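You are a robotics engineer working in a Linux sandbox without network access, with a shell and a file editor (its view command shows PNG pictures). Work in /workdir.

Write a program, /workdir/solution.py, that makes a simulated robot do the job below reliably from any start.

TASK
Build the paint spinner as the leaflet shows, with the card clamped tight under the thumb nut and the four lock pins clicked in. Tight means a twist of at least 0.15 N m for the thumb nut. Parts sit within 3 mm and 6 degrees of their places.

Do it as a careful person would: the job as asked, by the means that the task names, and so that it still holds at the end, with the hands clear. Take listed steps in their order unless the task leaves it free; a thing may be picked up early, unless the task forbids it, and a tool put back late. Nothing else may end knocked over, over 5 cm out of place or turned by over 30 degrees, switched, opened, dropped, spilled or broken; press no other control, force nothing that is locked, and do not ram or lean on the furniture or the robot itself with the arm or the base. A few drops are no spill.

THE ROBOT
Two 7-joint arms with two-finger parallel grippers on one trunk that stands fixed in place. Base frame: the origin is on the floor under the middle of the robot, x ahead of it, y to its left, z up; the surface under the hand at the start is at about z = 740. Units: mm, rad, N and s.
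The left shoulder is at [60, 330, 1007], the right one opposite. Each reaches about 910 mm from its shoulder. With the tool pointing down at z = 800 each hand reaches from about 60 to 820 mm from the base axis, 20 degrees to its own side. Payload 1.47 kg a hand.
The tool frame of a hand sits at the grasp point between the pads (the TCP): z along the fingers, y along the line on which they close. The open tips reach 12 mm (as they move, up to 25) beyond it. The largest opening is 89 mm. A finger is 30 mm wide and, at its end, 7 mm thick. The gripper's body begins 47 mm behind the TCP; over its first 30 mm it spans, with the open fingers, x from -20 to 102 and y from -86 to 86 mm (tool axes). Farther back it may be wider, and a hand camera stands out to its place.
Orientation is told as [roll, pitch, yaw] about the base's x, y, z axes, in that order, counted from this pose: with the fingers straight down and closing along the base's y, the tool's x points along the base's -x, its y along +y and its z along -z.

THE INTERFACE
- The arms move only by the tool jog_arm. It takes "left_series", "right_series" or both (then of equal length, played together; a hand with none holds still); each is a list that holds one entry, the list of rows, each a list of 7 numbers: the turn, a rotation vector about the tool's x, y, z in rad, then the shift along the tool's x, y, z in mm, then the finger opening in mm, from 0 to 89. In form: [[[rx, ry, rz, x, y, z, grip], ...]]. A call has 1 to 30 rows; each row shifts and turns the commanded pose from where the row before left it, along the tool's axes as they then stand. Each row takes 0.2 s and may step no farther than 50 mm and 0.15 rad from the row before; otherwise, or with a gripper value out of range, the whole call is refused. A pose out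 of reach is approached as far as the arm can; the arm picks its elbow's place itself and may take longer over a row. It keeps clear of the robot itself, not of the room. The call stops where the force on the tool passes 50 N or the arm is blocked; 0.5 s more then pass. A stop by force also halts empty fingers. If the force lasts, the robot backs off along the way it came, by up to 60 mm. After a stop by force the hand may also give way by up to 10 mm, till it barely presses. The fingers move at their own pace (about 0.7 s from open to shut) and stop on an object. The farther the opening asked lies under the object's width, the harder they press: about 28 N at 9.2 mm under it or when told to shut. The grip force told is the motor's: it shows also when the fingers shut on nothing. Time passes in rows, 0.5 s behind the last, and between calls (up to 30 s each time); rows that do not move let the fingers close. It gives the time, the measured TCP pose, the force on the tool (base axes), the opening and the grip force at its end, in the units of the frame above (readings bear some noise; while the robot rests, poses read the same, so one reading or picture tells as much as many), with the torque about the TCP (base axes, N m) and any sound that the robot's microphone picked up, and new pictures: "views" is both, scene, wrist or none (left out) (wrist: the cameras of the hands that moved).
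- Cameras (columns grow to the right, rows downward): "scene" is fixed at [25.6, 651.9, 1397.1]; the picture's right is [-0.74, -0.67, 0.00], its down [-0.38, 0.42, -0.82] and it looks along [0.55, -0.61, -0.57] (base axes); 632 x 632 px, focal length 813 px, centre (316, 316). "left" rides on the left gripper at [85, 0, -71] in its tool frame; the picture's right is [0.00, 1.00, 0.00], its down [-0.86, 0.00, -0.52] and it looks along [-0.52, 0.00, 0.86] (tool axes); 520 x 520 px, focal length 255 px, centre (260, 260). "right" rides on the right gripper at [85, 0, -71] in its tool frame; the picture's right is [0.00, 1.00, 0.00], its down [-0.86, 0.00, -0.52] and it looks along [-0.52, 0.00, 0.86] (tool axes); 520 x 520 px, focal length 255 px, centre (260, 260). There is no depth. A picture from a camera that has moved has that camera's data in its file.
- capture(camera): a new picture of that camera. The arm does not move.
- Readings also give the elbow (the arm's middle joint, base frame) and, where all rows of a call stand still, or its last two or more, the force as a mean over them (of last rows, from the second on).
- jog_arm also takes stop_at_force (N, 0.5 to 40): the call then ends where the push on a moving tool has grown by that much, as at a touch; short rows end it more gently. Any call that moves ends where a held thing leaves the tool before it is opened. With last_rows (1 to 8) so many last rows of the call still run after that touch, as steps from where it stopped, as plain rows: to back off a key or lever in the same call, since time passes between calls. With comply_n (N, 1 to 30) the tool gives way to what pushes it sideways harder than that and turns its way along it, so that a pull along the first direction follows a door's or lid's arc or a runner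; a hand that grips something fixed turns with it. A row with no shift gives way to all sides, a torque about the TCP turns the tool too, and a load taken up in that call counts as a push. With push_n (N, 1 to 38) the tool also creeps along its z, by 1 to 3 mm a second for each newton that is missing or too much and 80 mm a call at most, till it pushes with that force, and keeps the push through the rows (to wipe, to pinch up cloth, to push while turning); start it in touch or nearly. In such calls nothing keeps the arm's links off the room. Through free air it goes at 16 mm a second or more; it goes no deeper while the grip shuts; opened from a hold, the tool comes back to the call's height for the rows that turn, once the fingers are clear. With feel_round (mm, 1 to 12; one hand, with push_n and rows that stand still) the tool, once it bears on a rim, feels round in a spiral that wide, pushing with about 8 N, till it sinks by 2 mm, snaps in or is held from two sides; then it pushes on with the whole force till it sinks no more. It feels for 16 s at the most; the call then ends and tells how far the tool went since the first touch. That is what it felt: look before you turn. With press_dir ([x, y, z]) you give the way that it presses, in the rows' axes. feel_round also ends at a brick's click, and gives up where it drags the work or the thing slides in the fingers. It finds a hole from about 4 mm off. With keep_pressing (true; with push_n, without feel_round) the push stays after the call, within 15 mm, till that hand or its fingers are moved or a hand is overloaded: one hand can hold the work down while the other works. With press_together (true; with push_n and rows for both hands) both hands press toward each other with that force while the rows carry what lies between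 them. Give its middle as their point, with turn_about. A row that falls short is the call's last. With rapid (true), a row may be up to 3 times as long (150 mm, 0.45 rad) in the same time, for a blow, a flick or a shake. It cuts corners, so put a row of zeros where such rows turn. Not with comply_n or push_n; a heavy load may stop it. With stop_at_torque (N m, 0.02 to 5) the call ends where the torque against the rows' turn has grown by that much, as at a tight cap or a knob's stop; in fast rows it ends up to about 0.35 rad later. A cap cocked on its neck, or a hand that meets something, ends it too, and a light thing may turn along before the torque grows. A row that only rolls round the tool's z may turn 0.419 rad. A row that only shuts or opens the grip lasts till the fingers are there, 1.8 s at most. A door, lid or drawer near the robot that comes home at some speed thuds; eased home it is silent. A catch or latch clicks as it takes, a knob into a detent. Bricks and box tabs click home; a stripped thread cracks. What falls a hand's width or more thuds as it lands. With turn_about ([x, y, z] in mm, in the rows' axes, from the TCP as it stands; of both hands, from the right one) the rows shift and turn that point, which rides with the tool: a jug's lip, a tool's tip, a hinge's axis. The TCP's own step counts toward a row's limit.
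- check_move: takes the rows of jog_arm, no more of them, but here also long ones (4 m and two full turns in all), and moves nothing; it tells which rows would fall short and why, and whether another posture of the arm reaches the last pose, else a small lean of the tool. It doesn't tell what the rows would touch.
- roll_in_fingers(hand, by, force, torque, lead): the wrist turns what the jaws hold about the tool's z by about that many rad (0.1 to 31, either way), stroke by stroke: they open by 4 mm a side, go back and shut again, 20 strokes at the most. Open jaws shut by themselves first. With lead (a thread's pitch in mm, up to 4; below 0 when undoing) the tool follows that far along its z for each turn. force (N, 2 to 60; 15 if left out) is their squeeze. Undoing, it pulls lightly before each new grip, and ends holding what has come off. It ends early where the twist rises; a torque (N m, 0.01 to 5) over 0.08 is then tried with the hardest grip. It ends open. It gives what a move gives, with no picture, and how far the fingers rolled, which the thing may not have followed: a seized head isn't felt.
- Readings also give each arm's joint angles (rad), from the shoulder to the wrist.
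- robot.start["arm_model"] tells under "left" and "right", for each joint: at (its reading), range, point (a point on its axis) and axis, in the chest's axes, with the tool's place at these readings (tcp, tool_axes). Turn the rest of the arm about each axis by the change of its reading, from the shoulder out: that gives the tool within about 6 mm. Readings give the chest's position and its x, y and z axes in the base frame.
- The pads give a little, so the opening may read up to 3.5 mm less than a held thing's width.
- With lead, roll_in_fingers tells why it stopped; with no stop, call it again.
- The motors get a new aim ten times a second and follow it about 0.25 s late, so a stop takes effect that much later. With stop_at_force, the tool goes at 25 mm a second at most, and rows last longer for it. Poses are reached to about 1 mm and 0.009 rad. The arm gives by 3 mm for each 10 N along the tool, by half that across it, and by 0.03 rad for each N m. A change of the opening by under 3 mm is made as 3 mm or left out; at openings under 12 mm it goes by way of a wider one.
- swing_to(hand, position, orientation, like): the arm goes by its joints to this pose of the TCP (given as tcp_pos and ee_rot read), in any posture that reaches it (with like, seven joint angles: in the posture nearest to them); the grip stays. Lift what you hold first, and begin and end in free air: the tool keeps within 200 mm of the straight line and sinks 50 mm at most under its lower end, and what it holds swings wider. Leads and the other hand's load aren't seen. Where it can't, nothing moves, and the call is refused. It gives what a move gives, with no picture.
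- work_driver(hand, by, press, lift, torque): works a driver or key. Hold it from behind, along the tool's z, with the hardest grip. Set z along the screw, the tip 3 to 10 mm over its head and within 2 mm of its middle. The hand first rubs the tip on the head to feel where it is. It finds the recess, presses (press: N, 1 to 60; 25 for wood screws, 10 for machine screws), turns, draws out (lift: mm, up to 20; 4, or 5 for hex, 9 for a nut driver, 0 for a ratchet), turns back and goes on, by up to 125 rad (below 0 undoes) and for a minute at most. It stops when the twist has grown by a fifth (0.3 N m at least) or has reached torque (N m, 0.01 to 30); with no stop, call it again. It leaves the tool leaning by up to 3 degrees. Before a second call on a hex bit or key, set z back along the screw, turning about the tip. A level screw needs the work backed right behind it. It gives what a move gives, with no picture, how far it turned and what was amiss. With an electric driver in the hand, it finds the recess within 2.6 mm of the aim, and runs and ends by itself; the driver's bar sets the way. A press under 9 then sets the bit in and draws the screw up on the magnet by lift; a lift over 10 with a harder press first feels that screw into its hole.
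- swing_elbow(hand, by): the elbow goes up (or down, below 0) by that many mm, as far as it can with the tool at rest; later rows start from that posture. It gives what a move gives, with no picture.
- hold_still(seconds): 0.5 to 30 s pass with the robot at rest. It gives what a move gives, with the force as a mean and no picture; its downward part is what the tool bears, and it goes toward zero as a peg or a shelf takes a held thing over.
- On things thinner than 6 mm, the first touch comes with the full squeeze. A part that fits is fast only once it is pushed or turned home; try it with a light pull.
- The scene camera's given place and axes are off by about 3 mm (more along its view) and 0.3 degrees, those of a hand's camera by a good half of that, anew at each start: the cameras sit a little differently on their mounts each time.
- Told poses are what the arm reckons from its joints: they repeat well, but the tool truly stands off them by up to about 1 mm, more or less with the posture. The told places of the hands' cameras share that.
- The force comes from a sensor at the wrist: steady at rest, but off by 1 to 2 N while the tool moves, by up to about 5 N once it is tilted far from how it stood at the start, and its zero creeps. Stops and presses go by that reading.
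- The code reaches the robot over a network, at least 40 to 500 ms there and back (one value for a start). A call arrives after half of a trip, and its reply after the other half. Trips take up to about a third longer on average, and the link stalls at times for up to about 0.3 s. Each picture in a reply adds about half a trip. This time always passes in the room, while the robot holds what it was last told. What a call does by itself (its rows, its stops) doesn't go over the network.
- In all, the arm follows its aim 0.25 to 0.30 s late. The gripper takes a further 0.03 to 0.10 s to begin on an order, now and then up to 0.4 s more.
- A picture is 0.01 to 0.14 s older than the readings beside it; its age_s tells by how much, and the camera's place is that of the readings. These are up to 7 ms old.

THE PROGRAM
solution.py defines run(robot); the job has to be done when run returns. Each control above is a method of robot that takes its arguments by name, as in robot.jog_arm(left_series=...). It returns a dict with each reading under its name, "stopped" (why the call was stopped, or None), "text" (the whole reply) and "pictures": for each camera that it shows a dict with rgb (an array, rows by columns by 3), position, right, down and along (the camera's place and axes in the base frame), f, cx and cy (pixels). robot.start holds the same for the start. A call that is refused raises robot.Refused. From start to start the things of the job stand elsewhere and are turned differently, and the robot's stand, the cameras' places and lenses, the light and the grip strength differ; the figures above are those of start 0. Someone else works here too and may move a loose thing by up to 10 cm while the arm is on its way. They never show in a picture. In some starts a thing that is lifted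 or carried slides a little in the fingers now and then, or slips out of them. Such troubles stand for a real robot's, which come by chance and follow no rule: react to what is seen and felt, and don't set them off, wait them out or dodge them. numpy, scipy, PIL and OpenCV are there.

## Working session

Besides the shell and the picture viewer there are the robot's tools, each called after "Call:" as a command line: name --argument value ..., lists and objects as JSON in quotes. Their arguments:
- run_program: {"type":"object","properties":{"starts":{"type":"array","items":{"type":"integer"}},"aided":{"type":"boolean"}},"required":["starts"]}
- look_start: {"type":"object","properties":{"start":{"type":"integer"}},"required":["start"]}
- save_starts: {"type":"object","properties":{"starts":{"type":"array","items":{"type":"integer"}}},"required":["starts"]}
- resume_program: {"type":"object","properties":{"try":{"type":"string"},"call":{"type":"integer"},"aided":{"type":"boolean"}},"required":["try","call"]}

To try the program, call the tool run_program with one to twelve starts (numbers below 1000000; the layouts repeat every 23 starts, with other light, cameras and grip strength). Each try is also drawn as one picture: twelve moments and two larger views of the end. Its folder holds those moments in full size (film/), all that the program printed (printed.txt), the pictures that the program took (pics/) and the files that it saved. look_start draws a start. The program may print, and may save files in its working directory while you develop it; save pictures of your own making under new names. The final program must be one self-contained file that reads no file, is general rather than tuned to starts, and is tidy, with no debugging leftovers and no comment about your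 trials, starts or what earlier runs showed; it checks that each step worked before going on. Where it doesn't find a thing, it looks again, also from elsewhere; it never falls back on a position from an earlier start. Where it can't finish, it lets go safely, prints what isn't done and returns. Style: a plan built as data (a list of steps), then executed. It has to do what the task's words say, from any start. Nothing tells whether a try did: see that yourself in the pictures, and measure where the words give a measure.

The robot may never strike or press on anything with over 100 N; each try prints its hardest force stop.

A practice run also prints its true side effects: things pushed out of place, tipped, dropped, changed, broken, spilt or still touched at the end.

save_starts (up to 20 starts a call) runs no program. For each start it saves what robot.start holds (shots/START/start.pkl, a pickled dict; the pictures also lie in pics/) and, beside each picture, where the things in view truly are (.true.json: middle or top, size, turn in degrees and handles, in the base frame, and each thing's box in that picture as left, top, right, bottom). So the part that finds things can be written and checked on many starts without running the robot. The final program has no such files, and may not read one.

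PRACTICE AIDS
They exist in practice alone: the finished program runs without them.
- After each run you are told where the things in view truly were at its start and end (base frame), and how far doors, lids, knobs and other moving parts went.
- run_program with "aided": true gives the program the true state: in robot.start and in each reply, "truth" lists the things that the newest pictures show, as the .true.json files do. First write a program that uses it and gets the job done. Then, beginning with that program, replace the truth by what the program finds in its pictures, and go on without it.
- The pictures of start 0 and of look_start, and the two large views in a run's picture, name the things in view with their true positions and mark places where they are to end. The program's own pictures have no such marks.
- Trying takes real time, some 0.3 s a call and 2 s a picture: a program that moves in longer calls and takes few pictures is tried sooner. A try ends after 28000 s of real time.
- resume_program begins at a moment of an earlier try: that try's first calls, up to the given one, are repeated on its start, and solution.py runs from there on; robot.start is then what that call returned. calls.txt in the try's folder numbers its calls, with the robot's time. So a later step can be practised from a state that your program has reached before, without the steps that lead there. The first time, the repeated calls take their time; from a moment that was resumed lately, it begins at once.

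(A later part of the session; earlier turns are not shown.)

```bash
cd /workdir; cat dev/p7_build.py; cat dev/x5.py; cat dev/mk.py; cat dev/harness.py
```

```text
# ---------------------------------------------------------------- building the spinner

SITE_RADIUS = 105.0
THREAD_LEAD, NUT_DOWN = 1.5, 62.2
STROKE = 5.4
TIGHT = 0.23
HAND_OVER = vec(490, 0, 915)
LUGS = {"far left": rad(45), "far right": rad(-45), "near left": rad(135), "near right": rad(-135)}


def card_grasps(hands, card):
    """Flat grasps with one finger under the card's edge where it stands out from its rest."""
    part, dip, stances = PARTS["card"], rad(34), []
    for hand, toward, sign in itertools.product(hands, COMPASS, (1, -1)):
        rot, way = flat_axes(toward, dip, sign), heading(toward)
        edge = card.p - 51.5 * way - UP
        p = (edge + rot[:, 2] * (15.5 - tip_reach(part.opening)) +
             (math.sin(dip) * way + math.cos(dip) * UP) * part.opening / 2)
        stances.append(Stance(hand, p, rot, part.opening, 15 * hand.outward * way[1], -22 * way))
    return stances


def brake_stances(hands, card):
    """Flat poses in which a shut fingertip bears on the card near its edge."""
    dip, stances = rad(16), []
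    for hand, toward, sign in itertools.product(hands, COMPASS, (1, -1)):
        rot, way = flat_axes(toward, dip, sign), heading(toward)
        p = (card.p + 1.2 * UP - 44.5 * way - rot[:, 2] * tip_reach(0) +
             (math.sin(dip) * way + math.cos(dip) * UP) * 6.5)
        if hand.outward * way[1] < -0.5:
            stances.append(Stance(hand, p, rot, 0, 15 * hand.outward * way[1], 12 * UP - 30 * way))
    return stances


class Builder(Worker):
    """The steps of the job."""

    def __init__(self, robot):
        super().__init__(robot)
        self.site = None

    def seat_of(self, kind, turned=0.0):
        """A part where it belongs on the spinner."""
        tub = self.bench.part("tub") or self.bench.part("base")
        middle = tub if kind == "collar" else self.bench.part("base")
        return Thing(kind, vec(*middle.p[:2], TABLE + PARTS[kind].seat), spin(tub.yaw + turned))

    def watch_spinner(self, hand):
        """Looks at the spinner, and at the load if there is one."""
        view = hand.look()
        if hand.load:
            self.check_load(hand, view)
        if not self.bench.follow_spinner(view):
            raise Trouble("the spinner is not to be seen")
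        return view

    def confirm(self, view, goal):
        """Checks that a view shows a part at its goal, and counts it to the spinner."""
        seen = fit([view], goal, (3, 3, 2, 0.03, 0.03, 0.05), (8, 5, 3, 2, 2))
        if seen.quality < 0.35:
            raise Trouble(f"the {goal.kind} is not to be seen on the spinner")
        if length(seen.p - goal.p) > 2.8 or angle_between(seen.rot, goal.rot) > rad(4):
            self.bench.things.append(seen)
            raise Trouble(f"the {goal.kind} does not sit right")
        level = fit([view], goal.at(vec(*seen.p[:2], goal.p[2])), reaches=(3, 2, 2))
        self.bench.built.append(level)

    # ---- getting ready

    def survey(self):
        for hand in self.hands:
            hand.move(*outlook(hand, *OUTLOOKS[0]))
        views = []
        for hand in self.hands:
            hand.align_camera([outlook(hand, 640, y, 1020, 28) for y in (340, 260)])
            for place in OUTLOOKS[::-1]:
                hand.move(*outlook(hand, *place))
                views.append(hand.look())
        self.bench.low, self.bench.high = table_extent(views)
        leaflet = find_leaflet(views, self.bench.on_table)
        if leaflet is None:
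            raise Trouble("the leaflet is not to be seen")
        self.bench.things = [leaflet]
        self.bench.review(views)
        for kind in ("pin holder", "card", "base"):
            self.find(kind)

    def choose_site(self):
        """Picks a place for the spinner that both hands reach and that needs little clearing."""
        sites = []
        for x, y in itertools.product(range(440, 700, 10), range(-100, 101, 10)):
            p = vec(x, y, TABLE)
            stretch = max(hand.chain.stretch(p + vec(60, 60 * hand.outward, 100), FINGERS_DOWN)
                          for hand in self.hands)
            gaps = [(thing.kind, distance_to(thing, p)) for thing in self.bench.things]
            if stretch > FULL_STRETCH or not self.bench.on_table(p - 70) or any(
                    gap < (100 if kind in ("card", "leaflet") else 65)
                    for kind, gap in gaps if kind not in MOVABLE):
                continue
            crowd = sum(gap < SITE_RADIUS for kind, gap in gaps if kind in MOVABLE and kind != "base")
            sites.append((20 * crowd + 0.1 * abs(y) + 250 * max(0.0, stretch - 0.9), p))
        if not sites:
            raise Trouble("there is no room to build")
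        self.site = min(sites, key=lambda site: site[0])[1]

    def clear_site(self, but=()):
        base = self.bench.part("base")
        site = base.p if base else self.site
        self.keep_free = [Thing("site", site, shape=Shape("dark", [prism(circle(125), 0, 90)]))]
        for thing in sorted(self.bench.things, key=lambda thing: -thing.shape.whole.top):
            if (thing.kind in MOVABLE and thing.kind not in but and thing in self.bench.things
                    and distance_to(thing, site) < SITE_RADIUS - (12 if base else 0)):
                self.set_aside(thing)

    # ---- the parts, bottom up

    def place_base(self):
        self.clear_site(but=["base"])
        hand = self.take(self.find("base"))
        base = self.set_down(hand, placings(hand, "base", self.site, step=QUARTER))
        self.bench.things.append(base)
        self.sight(hand, base)
        if base.distance(self.site) > 8:
            raise Trouble("the base is not on its place")
        self.bench.things.remove(base)
        self.bench.built.append(base)

    def seat(self, kind):
        """Puts a part that is held from above on the spinner."""
        if kind == "tub":
            self.clear_site(but=["tub"])
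        part, hand = PARTS[kind], self.take(self.find(kind))
        goal = self.seat_of(kind)
        stance = choose(placings(hand, kind, goal.p, goal.yaw, step=goal.shape.period or rad(15), lift=60),
                        self.bench.relief(self.bench.things))
        if not stance:
            raise Trouble(f"the {hand.side} hand can't bring the {kind} to the spinner")
        turned = stance.goal.yaw - goal.yaw
        aside = 2 * level_part(stance.goal.p - stance.p) if goal.shape.period else np.zeros(3)
        self.travel(hand, stance.p + aside + (part.entry + 45) * UP, stance.rot)
        self.watch_spinner(hand)
        p, rot = hand.pose_for(self.seat_of(kind, turned))
        self.travel(hand, p + (part.entry + 45) * UP, rot)
        hand.move(p + (part.entry + 8) * UP, pace=15.0)
        self.check_load(hand, hand.look())
        self.lower_in(hand, self.seat_of(kind, turned), part.entry, min(3.5, part.entry / 2))
        self.let_go(hand, 45 * UP)
        view = hand.look() if goal.shape.period else self.watch_spinner(hand)
        self.confirm(view, self.seat_of(kind, turned))

    def take_card(self, hand):
        card = self.find("card")
        self.park(hand.other)
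        hand.grip = 0.0
        self.travel(hand, card.p + vec(-85, 0, 75), tool_axes(0.0, rad(25)))
        self.sight(hand, card)
        stance = self.make_way(card_grasps([hand], card), but=[card, *self.bench.of("card rest")])
        hand.grip = stance.opening
        self.travel(hand, stance.p + stance.way_in + 12 * UP, stance.rot)
        hand.move(stance.p + stance.way_in, pace=4.0, stop_at_force=4.0)
        hand.settle(stance.p + stance.way_in, stance.rot)
        if card.distance(fit([hand.look()], card, reaches=(12, 6, 3, 2)).p) > 5:
            raise Moved("the card is not where it was")
        hand.move(stance.p, pace=3.0, stop_at_force=3.0)
        hand.set_grip(0)
        start, rot = hand.aim, hand.aim_rot
        level = unit(np.cross(rot[:, 2], UP))
        hand.play([(start + 28 * t * UP, turn(level * rad(16) * t) @ rot) for t in np.linspace(0.1, 1, 10)])
        hand.move(hand.aim + 40 * UP, turn(level * rad(8)) @ hand.aim_rot)
        hand.load, hand.load_width = card_in_fingers(rot), 0.0
        self.bench.things.remove(card)

    def place_card(self):
        """One hand threads the card on the stud while the other's camera guides it."""
        hand = next((hand for hand in self.hands if hand.load), None)
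        if hand is None:
            card = self.find("card")
            hand = self.make_way(card_grasps(self.hands, card), but=[card, *self.bench.of("card rest")]).hand
            self.take_card(hand)
        viewer, goal = hand.other, self.seat_of("card")
        stances = []
        for toward, sign in itertools.product(COMPASS, (1, -1)):
            rot = flat_axes(toward, rad(10), sign)
            if rot[2] @ hand.load.rot[:, 2] > 0 and hand.outward * math.sin(toward) < -0.5:
                stances.append(Stance(hand, goal.p - rot @ hand.load.p, rot, 13,
                                      15 * hand.outward * math.sin(toward), 40 * UP))
        stance = self.make_way(stances, but=self.bench.built)
        way = unit(level_part(stance.rot[:, 2]))
        rot = tool_axes(azimuth_of(-way), rad(25))
        viewer.grip = 0.0
        self.travel(viewer, vec(*goal.p[:2], TABLE + 240) + 45 * way - rot @ viewer.mount, rot)
        self.travel(hand, stance.p - 110 * way + 45 * UP, stance.rot)
        view = self.watch_spinner(viewer)
        platter = fit([view.behind([hand.held()])], self.bench.part("platter"))
        goal.p[:2] = platter.p[:2]
        hand.move(goal.p - stance.rot @ hand.load.p + 45 * UP)
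        for _ in range(2):
            hand.settle(goal.p - stance.rot @ hand.load.p + 26 * UP, stance.rot)
            view = viewer.look().behind([gripper_at(hand.p, hand.rot, 0)], grow=5)
            seen = fit([view], hand.held(), (6, 6, 3, 0.05, 0.05, 0.05), (16, 8, 4, 2, 2))
            if seen.quality < 0.4:
                hand.load = None
                raise Trouble("the card is not in the fingers")
            hand.hold(seen)
        self.lower_in(hand, goal.at(goal.p + 6 * UP, stance.rot @ hand.load.rot), 13.0, 8.0, force=2.0)
        self.let_go(hand, -30 * way)
        hand.shift(-20 * way + 40 * UP)
        self.confirm(viewer.look(), goal)

    def tighten_nut(self):
        """One hand keeps the platter from spinning while the other screws the nut down."""
        nut = self.bench.part("nut")
        brake = self.make_way(brake_stances(self.hands, self.bench.part("card")), but=self.bench.built)
        holder, turner = brake.hand, brake.hand.other
        self.park(holder)
        turner.grip = 40.0
        self.travel(turner, nut.p + 60 * UP, tool_axes(0.0))
        nut.p = fit([self.watch_spinner(turner)], nut).p
        brake = choose(brake_stances([holder], self.bench.part("card")), self.bench.relief(self.bench.things))
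        holder.grip = 0.0
        self.travel(holder, brake.p + brake.way_in, brake.rot)
        holder.move(brake.p + 5 * UP, pace=6.0, stop_at_force=4.0)
        sense = np.sign(turner.chain.axes[6] @ turner.chain.tool[:, 2])
        turner.roll(-sense * turner.joints[6] - STROKE / 2)
        home = turner.aim_rot
        for _ in range(14):
            turner.settle(nut.p + (3 + tip_reach(32)) * UP, home, within=0.5)
            if abs(turner.set_grip(0) - PARTS["nut"].width) > 2.5:
                raise Trouble("the fingers missed the nut")
            holder.shift(-10 * UP, pace=1.0, stop_at_force=2.0)
            holder.shift(-2 * UP)
            sink = min(THREAD_LEAD * STROKE / (2 * math.pi), nut.p[2] - TABLE - NUT_DOWN)
            before = turner.joints[6]
            stopped = turner.roll(STROKE, sink, stop_at_torque=0.08)
            turned = abs(turner.joints[6] - before)
            nut.p[2] -= sink * turned / STROKE
            holder.move(brake.p + 5 * UP)
            turner.set_grip(40)
            turner.roll(-turned)
            if stopped:
                break
        self.pull_tight(turner, holder, brake, nut)
        holder.shift(brake.way_in)
        turner.shift(45 * UP)
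        seen = fit([turner.look()], nut, (2, 2, 8, 0, 0, 0), (12, 6, 3, 2))
        self.park(holder)

    def pull_tight(self, turner, holder, brake, nut):
        """Turns the nut on in small steps against a firm brake; gives the twist that it reached."""
        twist = 0.0
        for push in (12.0, 16.0, 20.0):
            toward = azimuth_of(brake.rot[:, 2])
            turner.roll(wrap(azimuth_of(turner.aim_rot[:, 1]) - toward - 0.25, math.pi) % math.pi + 0.01)
            turner.settle(nut.p + (3 + tip_reach(32)) * UP, turner.aim_rot)
            turner.rest(1.0)
            slack = turner.read("wrist_torque")[2]
            turner.set_grip(0)
            holder.shift(-10 * UP, pace=1.0, stop_at_force=2.0)
            turner.shift(-3 * UP)
            holder.press(push)
            twists = []
            while len(twists) < 16 and twist < TIGHT:
                turner.roll(0.05)
                turner.rest()
                twists.append(turner.read("wrist_torque")[2] - slack)
                twist = max(twist, min(twists[-2:]) if len(twists) > 1 else 0.0)
            holder.move(brake.p + 5 * UP)
            turner.set_grip(40)
            if twist >= TIGHT:
                break
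            turner.roll(-0.05 * len(twists) - 1.0)
        return twist

    def hole(self, lug):
        collar = self.bench.part("collar")
        azimuth = LUGS[lug] + wrap(collar.yaw, QUARTER)
        return vec(*collar.p[:2], TABLE + PARTS["pin"].seat) + HOLE_RADIUS * heading(azimuth), azimuth

    def fetch_pin(self, givers):
        """Takes a pin by its shank with one of the hands, bringing one into their reach if need be."""
        self.find("pin")
        for ways, hands in ((shank_grasps, givers), (grasps, self.hands)):
            stances = {stance: pin for pin in self.bench.of("pin") for stance in ways(hands, pin)}
            stance = choose(stances, self.bench.relief([t for t in self.bench.all() if t.kind != "pin"]))
            if stance and ways is shank_grasps:
                return self.take(stances[stance], shank_grasps, [stance.hand])
            if stance:
                self.set_aside(stances[stance], for_hand=givers[0])
                return self.take(self.bench.of("pin")[-1], shank_grasps, givers[:1])
        raise Trouble("no hand can get at a pin")

    def pass_pin(self, giver):
        """Hands a pin over, so that the other hand holds it by its head, shank ahead."""
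        taker = giver.other
        rot = tool_axes(-giver.outward * QUARTER, rad(45))
        self.travel(giver, HAND_OVER - rot @ giver.load.p, rot)
        self.check_load(giver, giver.look())
        pin = giver.held()

        def pose(back=0.0, aside=0.0):
            rot = tool_axes(0.0, rad(45), giver.outward * QUARTER)
            rot = turn_between(rot[:, 2], pin.rot[:, 0]) @ rot
            return pin.p + rot @ vec(5 - aside, 0, -2.3 - tip_reach(13) - back), rot

        taker.grip = 26.0
        self.travel(taker, *pose(35, 70))
        views = [taker.look()]
        taker.move(*pose(25))
        views.append(taker.look())
        pin = fit(views, pin, (4, 4, 4, 0.03, 0.03, 0.03), (12, 6, 3, 2, 2))
        if pin.quality < 0.35:
            raise Trouble("the pin is not to be seen in the other hand")
        taker.move(*pose(12), pace=8.0)
        if taker.move(*pose(), pace=3.0, stop_at_force=4.0):
            raise Trouble("the fingers met something at the pin")
        taker.settle(*pose())
        taker.hold(pin)
        if abs(taker.set_grip(0) - 13) > 2.5:
            taker.load = None
            taker.set_grip(26)
            taker.move(*pose(35))
            raise Trouble("the fingers missed the pin's head")
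        taker.load_width = taker.opening
        self.let_go(giver)
        self.park(giver)
        return taker

    def stand_pin(self, lug):
        """Stands a pin in a lug's hole."""
        hole, azimuth = self.hole(lug)
        rot = tool_axes(azimuth)
        takers = [hand for hand in sorted(self.hands, key=lambda hand: -hand.outward * math.sin(azimuth))
                  if choose([Stance(hand, hole + rot @ vec(5, 0, -27), rot, 22)],
                            self.bench.relief(self.bench.things))]
        if not takers:
            raise Trouble(f"no hand reaches the {lug} lug")
        hand = self.pass_pin(self.fetch_pin([taker.other for taker in takers]))

        def goal():
            hole, azimuth = self.hole(lug)
            axes = tool_axes(azimuth) @ hand.load.rot
            return Thing("pin", hole, turn_between(axes[:, 0], -UP) @ axes)

        for height in (55, 20):
            p, rot = hand.pose_for(goal())
            if height > 30:
                self.travel(hand, p + height * UP, rot)
            else:
                hand.move(p + height * UP, rot, pace=12.0)
            self.watch_spinner(hand)
        height = self.lower_in(hand, goal(), PIN_SHANK, 2.5)
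        pin = self.let_go(hand, 45 * UP)
        self.bench.built.append(pin)

    def recover(self):
        """Leaves both hands empty and clear after a step went wrong."""
        self.in_the_works = []
        for hand in self.hands:
            hand.take_over()
        for hand in self.hands:
            if hand.load and hand.load.kind != "card":
                self.park(hand.other)
                self.put_aside(hand)

    def withdraw(self):
        for hand in self.hands:
            self.park(hand)


def card_in_fingers(rot):
    """The card in the tool frame after a flat grasp with these tool axes."""
    up = vec(0, np.sign(rot[2, 1]), 0)
    return Thing("card", vec(0, 0, 60) - 0.6 * up, turn_between(UP, up))


# ---------------------------------------------------------------- the plan

Step = namedtuple("Step", "name action arguments")
PLAN = [
    Step("look over the table", Builder.survey, ()),
    Step("choose a place to build", Builder.choose_site, ()),
    Step("stand the base there", Builder.place_base, ()),
    Step("put the drip tub on the boss", Builder.seat, ("tub",)),
    Step("put the bearing on the spindle", Builder.seat, ("bearing",)),
    Step("put the platter on the bearing", Builder.seat, ("platter",)),
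    Step("put the card on the stud", Builder.place_card, ()),
    Step("put the thumb nut on the stud", Builder.seat, ("nut",)),
    Step("tighten the thumb nut", Builder.tighten_nut, ()),
    Step("put the splash collar on the tub", Builder.seat, ("collar",)),
    *(Step(f"stand a pin in the {lug} lug", Builder.stand_pin, (lug,)) for lug in LUGS),
    Step("take the hands away", Builder.withdraw, ()),
]
ATTEMPTS = 5


def carry_out(builder, step):
    """Does a step, trying again after troubles; tells whether it worked."""
    for _ in range(ATTEMPTS):
        try:
            builder.recover()
            step.action(builder, *step.arguments)
            return True
        except Trouble as trouble:
            print(f"{step.name}: {trouble}")
    return False


def run(robot):
    builder = Builder(robot)
    for index, step in enumerate(PLAN):
        if not carry_out(builder, step):
            print("Not done:", "; ".join(step.name for step in PLAN[index:]))
            return
    print("The paint spinner is built.")

def _lower(self, hand, goal, entry, engaged=3.0, force=3.0):
    hole,az=self.hole('near right'); o=hand.other; o.grip=0.0
    rot2=tool_axes(az); q=hole+6*heading(az)+tip_reach(0)*UP
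    hand.shift(10*UP)
    self.travel(o,q+40*UP,rot2); o.look()
    o.settle(q+3*UP,rot2); g0=o.rest()
    o.shift(-6*UP,pace=0.5,stop_at_force=1.5)
    p, rot = hand.pose_for(goal)
    hand.settle(p+12*UP,rot); f0=hand.rest()
    out=[]
    def both(a,b):
        P=[poses_between((h.aim,h.aim_rot),(h.aim-d*UP,h.aim_rot),0.8) for h,d in((hand,a),(o,b))]; n=max(map(len,P)); P=[x+x[-1:]*(n-len(x)) for x in P]
        r=self.rig.call('jog_arm',views='wrist',**{h.side+'_series':[h.rows_for(x)] for h,x in zip((hand,o),P)})
        hand.aim=P[0][-1][0]; o.aim=P[1][-1][0]
        return r
    F=G=0
    for i in range(22):
        r=both(1.2,float(np.clip((F+2-G)/3,-1,2.5)))
        F=(hand.read('force')-f0)[2]; G=(o.read('force')-g0)[2]
        pin=min(_TRUTH['pin'],key=lambda t:length(np.array(t['centre'])-goal.p))
        snd=[l for l in r['text'].split('\n') if 'sound' in l.lower() or 'click' in l.lower()]
        out.append('h%.1f F%s w%.1f | h%.1f G%.1f | pin z%s t%s collar t%s %s'%(hand.p[2]-p[2],np.round(hand.read('force')-f0,1),hand.opening,o.p[2]-q[2],G,pin['centre'][2],pin['tilt'],_TRUTH['collar'][0]['tilt'],snd))
        if snd: tr(r.keys(),r['text'])
        if F>40 or r['stopped']: break
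    _print('\n'.join(out))
    both(-F/3,-G/3); hand.set_grip(24); hand.load=None; both(-40,-40) if False else (hand.shift(40*UP),o.shift(40*UP)); hand.look(); _print(_TRUTH['pin'])
    raise SystemExit
Worker.lower_in=_lower
#!/usr/bin/env python3
"""mk.py [--final] [--last N] [--resume RUN STEP] [--exp file]"""
import sys,pickle,base64,zlib,glob,ast
a=sys.argv[1:]; D='/workdir/dev/'
src=''.join(open(f).read() for f in sorted(glob.glob(D+'p[0-9]_*.py')))
if '--final' not in a:
    first,last,state=0,99,''
    if '--last' in a: last=int(a[a.index('--last')+1])
    if '--resume' in a:
        i=a.index('--resume'); first=int(a[i+2]); S=pickle.load(open(f'/workdir/runs/{a[i+1]}/log.pkl','rb'))['states'][first]
        state=base64.b64encode(zlib.compress(pickle.dumps(S))).decode(); print('resume',a[i+1],'call',S['call'])
    src+=f'\nFIRST,LAST,STATE={first},{last},{state!r}\n'+open(D+'harness.py').read()
    if '--exp' in a: src+=open(D+a[a.index('--exp')+1]).read()
ast.parse(src); open('/workdir/solution.py','w').write(src); print(len(src.split('\n')),'lines')


# ================= DEV HARNESS =================
import pickle, base64, zlib, traceback, time as _time
np.set_printoptions(precision=2, suppress=True, linewidth=200)
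_T=open('trace.txt','w'); _LOG=[]; _N=[0]; _TRUTH={}; _B=[None]; _STATES={}
_NAMES={'spinner base':'base','drip tub':'tub','thrust bearing':'bearing','spinner platter':'platter','spin card':'card','thumb nut':'nut','splash collar':'collar','lock pin':'pin'}
def tr(*a): print(*a,file=_T); _T.flush()
def _pk(t): return None if t is None else (t.kind,t.p.copy(),t.rot.copy(),t.quality)
def _un(d):
    if d is None: return None
    t=Thing(d[0],d[1],d[2]); t.quality=d[3]; return t
_call=Rig.call
def _call2(s,name,**k):
    r=_call(s,name,**k); _N[0]+=1
    new={}
    for t in r.get('truth') or []: new.setdefault(_NAMES.get(t['name'],t['name']),[]).append(t)
    _TRUTH.update(new)
    extra=[l for l in r['text'].split('\n') if l and not l.startswith(('left_','right_','time_s','chest','left joints','right joints','pictures'))]
    if name not in('capture','hold_still'):
        for h in s.hands:
            if h.side+'_series' in k or k.get('hand')==h.side:
                fr=[f.name for f in traceback.extract_stack()[:-1] if f.name not in('jog','_call2','play','<module>','run','carry_out','_carry','_run_code','move')][-3:]
                tr('   %d %.0fs %s %s p%s w%.1f F%s T%s'%(_N[0],s.reading['time_s'],h.side[0],'>'.join(fr),h.p,h.opening,h.read('force'),h.read('wrist_torque')),' | '.join(extra).replace('the force on the tool changed by as much as was asked','F').replace("the commanded pose now lies on the row's line, as far along as the tool got",'')[:120])
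    return r
Rig.call=_call2
_look=Hand.look
def _look2(h):
    v=_look(h); v.tag=len(_LOG)
    _LOG.append(dict(call=_N[0],side=h.side,eye=v.eye,axes=v.axes,f=v.f,centre=v.centre,hand=(h.p,h.rot,h.opening),fits=[],truth=h.rig.reading.get('truth'),by=[f.name for f in traceback.extract_stack()[:-1]][-2:]))
    tr('  look #%d call %d %s q%s'%(v.tag,_N[0],h.side,h.joints))
    return v
Hand.look=_look2
def _err(t):
    c=_TRUTH.get(t.kind)
    if not c: return ''
    c=min(c,key=lambda c:length(t.p[:2]-c['centre'][:2]))
    m=t.p-0.65*t.rot[:,0] if t.kind=='pin' else t.p+t.rot[:,2]*t.shape.whole.top/2
    return ' err %s tilt%s'%(np.round(m-c['centre'],1),c['tilt'])+(' dyaw %.1f'%math.degrees(wrap(t.yaw-rad(c['yaw']),t.shape.period)) if t.shape.period else '')
_fit=fit
def fit(views,guess,*a,**k):
    t=_fit(views,guess,*a,**k); by=[f.name for f in traceback.extract_stack()[:-1] if f.name!='<listcomp>'][-2:]
    if by[-1] not in('search','find_leaflet') and t.kind in SHAPES:
        for v in views:
            if hasattr(v,'tag'): _LOG[v.tag]['fits'].append((_pk(t),_pk(guess),zlib.compress(np.packbits(v.hidden).tobytes()),by[-1]))
        if by[0]!='measure_around': tr('     fit %s %s p%s moved %s turned %.1f tilt %.1f q%.2f%s'%(by[-1],t.kind,t.p,t.p-guess.p,math.degrees(angle_between(t.rot,guess.rot)),math.degrees(t.tilt),t.quality,_err(t)))
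    return t
def _state(b):
    return dict(call=_N[0],things=[_pk(t) for t in b.bench.things],built=[_pk(t) for t in b.bench.built],low=b.bench.low,high=b.bench.high,site=b.site,
        hands=[dict(mount=h.mount,grip=h.grip,load=_pk(h.load),load_width=h.load_width,aim=h.aim,aim_rot=h.aim_rot) for h in b.hands],start=b._start)
_carry_out=carry_out
def carry_out(b,step):
    i=PLAN.index(step)
    if i<FIRST: return True
    if i>LAST: return True
    _STATES[i]=_state(b); t0=_time.time()
    tr('== STEP %d %s (call %d)'%(i,step.name,_N[0]))
    ok=_carry_out(b,step)
    tr('== end %d ok=%s call %d t=%.0f real %.0f'%(i,ok,_N[0],b.rig.reading['time_s'],_time.time()-t0))
    _STATES[i+1]=_state(b)
    if i==0:
        for t in b.bench.things: tr('   thing',t.kind,t.p,'yaw %.0f q%.2f'%(math.degrees(t.yaw),t.quality),_err(t))
    if i==1: tr('   site',b.site)
    return ok
_print=print
def print(*a,**k):
    if 'file' not in k: _print('[%d]'%_N[0],' '.join(map(str,a))[:90]); _print('!!',*a,file=_T)
    else: _print(*a,**k)
_Builder_init=Builder.__init__
def _init(b,robot):
    S=pickle.loads(zlib.decompress(base64.b64decode(STATE))) if STATE else None
    if S:
        class R:
            def __getattr__(s,n): return getattr(robot,n)
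        r=R(); r.start={**S['start'],**robot.start,'pictures':S['start']['pictures']}; _Builder_init(b,r); b._start=S['start']; _N[0]=S['call']
        b.bench.things=[_un(t) for t in S['things']]; b.bench.built=[_un(t) for t in S['built']]; b.bench.low,b.bench.high,b.site=S['low'],S['high'],S['site']
        for h,d in zip(b.hands,S['hands']): h.__dict__.update(d); h.load=_un(d['load'])
        if b.site is not None: b.keep_free=[Thing("site",b.site,shape=Shape("dark",[prism(circle(125),0,90)]))]
    else:
        _Builder_init(b,robot); s=robot.start
        b._start={**{k:s[k] for k in('arm_model','chest position','chest axes')},'pictures':{h:{'position':list(s['pictures'][h]['position'])} for h in SIDES}}
    _B[0]=b
Builder.__init__=_init
_run=run
def run(robot):
    try:
        _run(robot)
        if 'experiment' in globals(): experiment(_B[0])
    except Exception: _print(traceback.format_exc()[-900:]); tr(traceback.format_exc())
    finally:
        pickle.dump(dict(log=_LOG,states=_STATES),open('log.pkl','wb'))
        _print('calls',_N[0],'time',_B[0].rig.reading['time_s'])
```

```bash
cd /workdir; cat dev/p3_shapes.py dev/p5_bench.py
```

```text
# ---------------------------------------------------------------- shapes

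def circle(radius, count=36, x=0.0):
    angles = 2 * math.pi * np.arange(count) / count
    radius = radius * 3 / (2 + math.cos(math.pi / count) ** 2)
    return np.c_[x + radius * np.cos(angles), radius * np.sin(angles)]


def oblong(x0, x1, y0, y1):
    return np.array([[x1, y1], [x0, y1], [x0, y0], [x1, y0]], float)


def prism(outline, z0, z1):
    """The corners of a convex solid."""
    return np.vstack([np.c_[outline, np.full(len(outline), z)] for z in (z0, z1)])


def box(x0, x1, y0, y1, z0, z1):
    return prism(oblong(x0, x1, y0, y1), z0, z1)


def ring(outer, inner, z0, z1):
    """A plate with a hole, as convex solids."""
    return [prism(np.array([outer[i - 1], outer[i], inner[i], inner[i - 1]]), z0, z1)
            for i in range(len(outer))]


def square(half, count):
    points = circle(1.0, count)
    return half * points / np.abs(points).max(axis=1, keepdims=True)


def lugs(z0, z1):
    half = np.array([[90.9, 0], [90.9, 4.9], [85.4, 11], [81, 11], [64, 11], [64, 4.9]], float)
    outer = np.vstack([half, [[64, 0]], half[:0:-1] * (1, -1)])
    lug = ring(outer, circle(3.25, 12, HOLE_RADIUS), z0, z1)
    return [solid @ spin(rad(angle)).T for angle in (45, 135, 225, 315) for solid in lug]


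def fingertips(opening):
    """The ends of both fingers in the tool frame, as the hand's camera sees them."""
    end, gap = tip_reach(opening) - 1.1, opening / 2 + 0.2

    def plate(half, top, corner, y0, y1):
        edge = [(half, end - 26), (half, top - corner), (half - 0.3 * corner, top - 0.3 * corner),
                (half - corner, top)]
        return np.array([(s * x, y, z) for x, z in edge for s in (1, -1) for y in (y0, y1)])

    finger = [plate(15.2, end, 2.5, gap + 1.8, gap + 7.1), plate(14.7, end - 0.9, 2.9, gap, gap + 1.8),
              box(-8, 8.6, gap + 3, gap + 13, end - 26, end - 9.7)]
    return [solid * (1, s, 1) for solid in finger for s in (1, -1)]


def gripper_boxes(opening):
    """The gripper with its camera and wrist in the tool frame, as x, y and z ranges."""
    end, gap = tip_reach(opening), opening / 2
    finger = [(-15, 15, gap, gap + 7, end - 42, end),
              (-8, 8, gap, gap + 13, end - 42, end - 7),
              (-18, 18, gap, gap + 22, end - 54, end - 36),
              (-18, 18, 8, gap + 36, -50, end - 52),
              (-20, 20, 8, 52 + 0.4 * opening, -80, end - 60)]
    boxes = finger + [(x0, x1, -y1, -y0, z0, z1) for x0, x1, y0, y1, z0, z1 in finger]
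    return np.array(boxes + [(-30, 30, -50, 50, -85, -47), (-38, 38, -54, 54, -150, -70),
                             (-58, 0, -17, 17, -125, -82), (30, 80, -10, 10, -140, -85),
                             (72, 112, -17, 17, -102, -64), (-48, 48, -48, 48, -260, -140)], float)


@functools.lru_cache(maxsize=None)
def gripper_points(opening):
    """Points all over the gripper's surface, in the tool frame."""
    faces = []
    for ranges in gripper_boxes(opening):
        ticks = [np.linspace(a, b, math.ceil((b - a) / 6) + 1) for a, b in ranges.reshape(3, 2)]
        grid = np.stack(np.meshgrid(*ticks), axis=-1)
        outside = np.ones(grid.shape[:3], bool)
        outside[1:-1, 1:-1, 1:-1] = False
        faces.append(grid[outside])
    return np.vstack(faces)


class Shape:
    """Convex solids of one colour; period is the turn after which they look the same.

    more are further solids that take up room but don't show in that colour.
    """

    def __init__(self, colour, solids, period=None, more=()):
        self.colour, self.period = colour, period
        self.corners = np.vstack(solids)
        cuts = np.cumsum([0] + [len(solid) for solid in solids])
        self.solids = [slice(a, b) for a, b in zip(cuts, cuts[1:])]
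        self.top = self.corners[:, 2].max()
        self.middle = (self.corners[:, 2].min() + self.top) / 2
        self.radius = np.hypot(*self.corners[:, :2].T).max()
        self.whole = Shape(colour, [*solids, *more]) if more else self


TABLE = 740.0
HOLE_RADIUS = 80.9
PIN_HEAD, PIN_SHANK = 11.3, 10.0
LYING = turn(vec(0, QUARTER, 0)).T
SPINDLE = prism(circle(4, 12), 34, 56)
SHAPES = {
    "leaflet": Shape("pale", [np.vstack([box(-96, -94, -210, 210, 0, 1),
                                         box(38, 40, -210, 210, 264, 265)])], 2 * math.pi,
                     [box(-97 + 9.6 * i, 97, -210, 210, 0, 19 * (i + 1)) for i in range(14)]),
    "tub": Shape("teal", ring(circle(66.05, 48), circle(63, 48), 0, 30) + lugs(24, 30) +
                 ring(circle(65, 24), square(19, 24), 0, 4.5), QUARTER),
    "collar": Shape("yellow", ring(circle(66.2, 48), circle(62.8, 48), 5.5, 38.7) + lugs(5.5, 9.3) +
                    ring(circle(63, 48), circle(59.6, 48), 0, 7), QUARTER),
    "card": Shape("white", ring(circle(51.5), circle(6.3), 0, 1.2)),
    "base": Shape("pale", [np.vstack([prism(circle(59.6), 13, 13.2), prism(circle(50.3), 14, 22)]),
                           prism(circle(18, 12), 22, 34)],
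                  more=[prism(circle(60), 0, 13), box(-18, 18, -18, 18, 22, 34), SPINDLE]),
    "platter": Shape("black", [prism(circle(49.6), 14.6, 16.6)],
                     more=[prism(circle(10, 12), 0, 15), prism(circle(6, 12), 16, 34)]),
    "pin holder": Shape("wood", [box(-72.3, 72.3, -19.5, 19.5, 0, 16)], math.pi),
    "platter rest": Shape("wood", [prism(circle(34.6), 0, 8.2), prism(circle(3, 8), 8, 18)]),
    "card rest": Shape("wood", [prism(circle(39), 0, 18)]),
    "nut": Shape("red", [prism(circle(15.8, 24), 0.5, 14.5)]),
    "pin": Shape("blue", [prism(circle(6.55, 16), -PIN_HEAD, 0) @ LYING,
                          np.vstack([prism(circle(2.45, 12), 0, 8.6),
                                     prism(circle(1.8, 12), 8.6, PIN_SHANK)]) @ LYING], 2 * math.pi),
    "bearing": Shape("pale", ring(circle(11.7, 24), circle(4.3, 24), 9.5, 10),
                     more=[prism(circle(12, 24), 0, 10)]),
    "boss": Shape("grey", [np.vstack([box(-18, 18, -18, 18, 32, 32), box(-16, 16, -16, 16, 34, 34)])],
                  QUARTER),
}


class Thing:
    """A shape at a pose; p is the middle of its foot, or of a pin's shoulder."""

    def __init__(self, kind, p, rot=None, shape=None):
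        self.kind, self.shape = kind, shape or SHAPES[kind]
        self.p = np.array(p, float)
        self.rot = np.eye(3) if rot is None else rot
        self.quality = 0.0

    @property
    def yaw(self):
        return azimuth_of(self.rot[:, 0])

    @property
    def tilt(self):
        return math.acos(min(1.0, self.rot[2, 2]))

    def at(self, p, rot=None):
        return Thing(self.kind, p, self.rot if rot is None else rot, self.shape)

    def whole(self):
        return Thing(self.kind, self.p, self.rot, self.shape.whole)

    def corners(self):
        return self.shape.corners @ self.rot.T + self.p

    def distance(self, p):
        return length((self.p - p)[:2])


def gripper_at(p, rot, opening, own=False):
    """A gripper as a thing that hides others; its own camera sees only the fingers."""
    boxes = gripper_boxes(opening)[:10 if own else None]
    return Thing("gripper", p, rot, Shape("dark", [box(*ranges) for ranges in boxes]))


# ---------------------------------------------------------------- the table and what is on it

COUNTS = {"tub": 1, "collar": 1, "base": 1, "card": 1, "platter": 1, "pin holder": 1,
          "platter rest": 1, "nut": 1, "pin": 4, "bearing": 1}
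MOVABLE = ("base", "tub", "bearing", "platter", "nut", "collar", "pin")
LEVELS = {"card": 18.0, "pin": 6.6}
MAY_LEAN = (12, 12, 6, 0.06, 0.06, 0.5)


def level_of(kind):
    return TABLE + LEVELS.get(kind, 0.0)


class Relief:
    """The heights of things on a grid over the table, widened by several margins."""

    CELL, CORNER, SIZE = 2.0, vec(100, -1000), (1000, 550)
    MARGINS = (16, 10, 6, 3)

    def __init__(self, things, limits):
        self.heights = np.full(self.SIZE, np.inf, np.float32)
        (x0, y0), (x1, y1) = self.cells(np.array(limits))
        self.heights[y0:y1, x0:x1] = TABLE + 0.4
        solids = []
        for thing in things:
            corners = thing.whole().corners()
            solids += [corners[solid] for solid in thing.shape.whole.solids]
        for solid in sorted(solids, key=lambda solid: solid[:, 2].max()):
            cv2.fillConvexPoly(self.heights, cv2.convexHull(self.cells(solid)), solid[:, 2].max() + 2)
        self.widened = {margin: cv2.dilate(self.heights, cv2.getStructuringElement(
            cv2.MORPH_ELLIPSE, (2 * (margin // 2) + 1,) * 2)) for margin in self.MARGINS}

    def cells(self, points):
        cells = np.round((points[..., :2] - self.CORNER) / self.CELL).astype(np.int32)
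        return np.clip(cells, 0, (self.SIZE[1] - 1, self.SIZE[0] - 1)).astype(np.int32)

    def room(self, points):
        """The widest margin that the points keep from everything; 0 if they keep none."""
        x, y = self.cells(points).T
        return next((margin for margin in self.MARGINS
                     if (points[:, 2] > self.widened[margin][y, x]).all()), 0)


class Bench:
    """What is known of the table: things lie about on it, built is the spinner so far."""

    def __init__(self, hands):
        self.hands = hands
        self.things, self.built = [], []
        self.low, self.high = vec(300, -600), vec(1000, 600)

    def on_table(self, points):
        return ((points[..., :2] > self.low) & (points[..., :2] < self.high)).all(axis=-1)

    def of(self, kind):
        return [thing for thing in self.things if thing.kind == kind]

    def part(self, kind):
        return next((thing for thing in self.built if thing.kind == kind), None)

    def all(self, but=()):
        return [thing for thing in self.things + self.built if thing not in but]

    def loads(self):
        return [hand.held() for hand in self.hands if hand.load]

    def lacking(self, kind):
        return COUNTS[kind] - sum(thing.kind == kind for thing in self.all() + self.loads())

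    def relief(self, things=None):
        limits = (Relief.CORNER[0], self.low[1] - 110), (self.high[0], self.high[1] + 110)
        return Relief(self.all() if things is None else things, limits)

    def review(self, views):
        """Forgets the things in whose place the table shows, and searches for those it lacks."""
        views = [view.behind(self.loads()) for view in views]
        self.things = [thing for thing in self.things if thing.kind not in COUNTS
                       or not any(is_gone(view, thing) for view in views)]
        for kind in filter(self.lacking, COUNTS):
            found = [(thing, view) for view in views
                     for thing in search(view, kind, level_of(kind), self.on_table, self.all())]
            for thing, view in sorted(found, key=lambda pair: -pair[0].quality):
                if self.lacking(kind) > 0 and all(thing.distance(t.p) > 12 for t in self.of(kind)):
                    self.things.append(thing)
                    if kind == "platter":
                        self.measure(view, thing)
                    if kind == "card" and not self.of("card rest"):
                        self.things.append(Thing("card rest", vec(*thing.p[:2], TABLE)))

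    def measure(self, view, thing):
        """Corrects a thing's pose from a view; tells whether the view shows it there."""
        neighbours = [other for other in self.all(but=[thing])
                      if other.whole().corners()[:, 2].max() > thing.corners()[:, 2].max() + 2]
        view = view.behind(neighbours + self.loads())
        freedom = MAY_LEAN if thing.kind == "platter" else ON_LEVEL
        fits = [fit([view], guess, freedom, (8, 5, 3, 2, 2))
                for guess in (thing, slide_onto(view, thing, 20))]
        best = max(fits, key=lambda found: found.quality * shown(view, found))
        if best.quality < 0.4 or shown(view, best) < 0.2:
            return False
        thing.p, thing.rot = best.p, best.rot
        if thing.kind == "platter" and thing.tilt < rad(2.5):
            foot = min((TABLE, TABLE + 8), key=lambda z: abs(z - thing.p[2]))
            if abs(foot - thing.p[2]) < 4:
                best = fit([view], Thing("platter", vec(*thing.p[:2], foot)), reaches=(6, 3, 2))
                thing.p, thing.rot = best.p, best.rot
        if thing.kind == "base":
            thing.rot = spin(boss_yaw(view, thing))
        return True

    def measure_around(self, view, middle):
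        for thing in self.all(but=[middle, *self.built]):
            if thing.kind in COUNTS and thing.distance(middle.p) < 80 + thing.shape.radius:
                pixels = view.pixels(thing.corners())
                if (view.sample(view.hidden, pixels[None], 1.0) < 0.5).mean() > 0.7:
                    self.measure(view, thing)

    def follow_spinner(self, view):
        """Corrects the spinner's place from a view; tells whether the view shows it there."""
        known = self.part("collar") or self.part("tub") or self.part("base")
        view = view.behind(self.loads())
        seen = fit([view], known, reaches=(8, 5, 3, 2, 2))
        if seen.quality < 0.4:
            seen = next(iter(search(view, known.kind, known.p[2], self.on_table, self.things)), None)
            if seen is None:
                return False
        if known.kind == "base" and seen.distance(known.p) > 3:
            seen.rot = spin(boss_yaw(view, seen))
        twist, old = spin(wrap(seen.yaw - known.yaw, QUARTER)), known.p
        for thing in self.built:
            thing.p, thing.rot = seen.p + twist @ (thing.p - old), twist @ thing.rot
        if known.kind == "tub" and not self.part("platter"):
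            self.follow_boss(view)
        return True

    def follow_boss(self, view):
        """Corrects the spindle's place from the boss where it shows in the tub."""
        base, tub = self.part("base"), self.part("tub")
        boss = Thing("boss", vec(*tub.p[:2], TABLE), tub.rot)
        covers = [Thing("spindle", boss.p, shape=Shape("grey", [SPINDLE])),
                  *filter(None, [self.part("bearing")])]
        boss = fit([view.behind(covers, grow=3)], boss, (3, 3, 0, 0, 0, 0.03), (5, 3, 2, 2))
        if boss.quality > 0.5:
            base.p = boss.p

    def free_spots(self, radius, keep_free):
        """Places with room for a thing, each with how far it is from all else."""
        relief = self.relief(self.all() + keep_free)
        x, y = np.meshgrid(*(np.arange(size) * relief.CELL for size in relief.SIZE[::-1]))
        places = np.dstack([x, y]) + relief.CORNER
        free = (relief.heights < TABLE + 1) & self.on_table(places - 15) & self.on_table(places + 15)
        room = cv2.distanceTransform(free.astype(np.uint8), cv2.DIST_L2, 5) * relief.CELL - radius
        places, room = places[::8, ::8], room[::8, ::8]
        return zip(places[room > 12], room[room > 12])
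```

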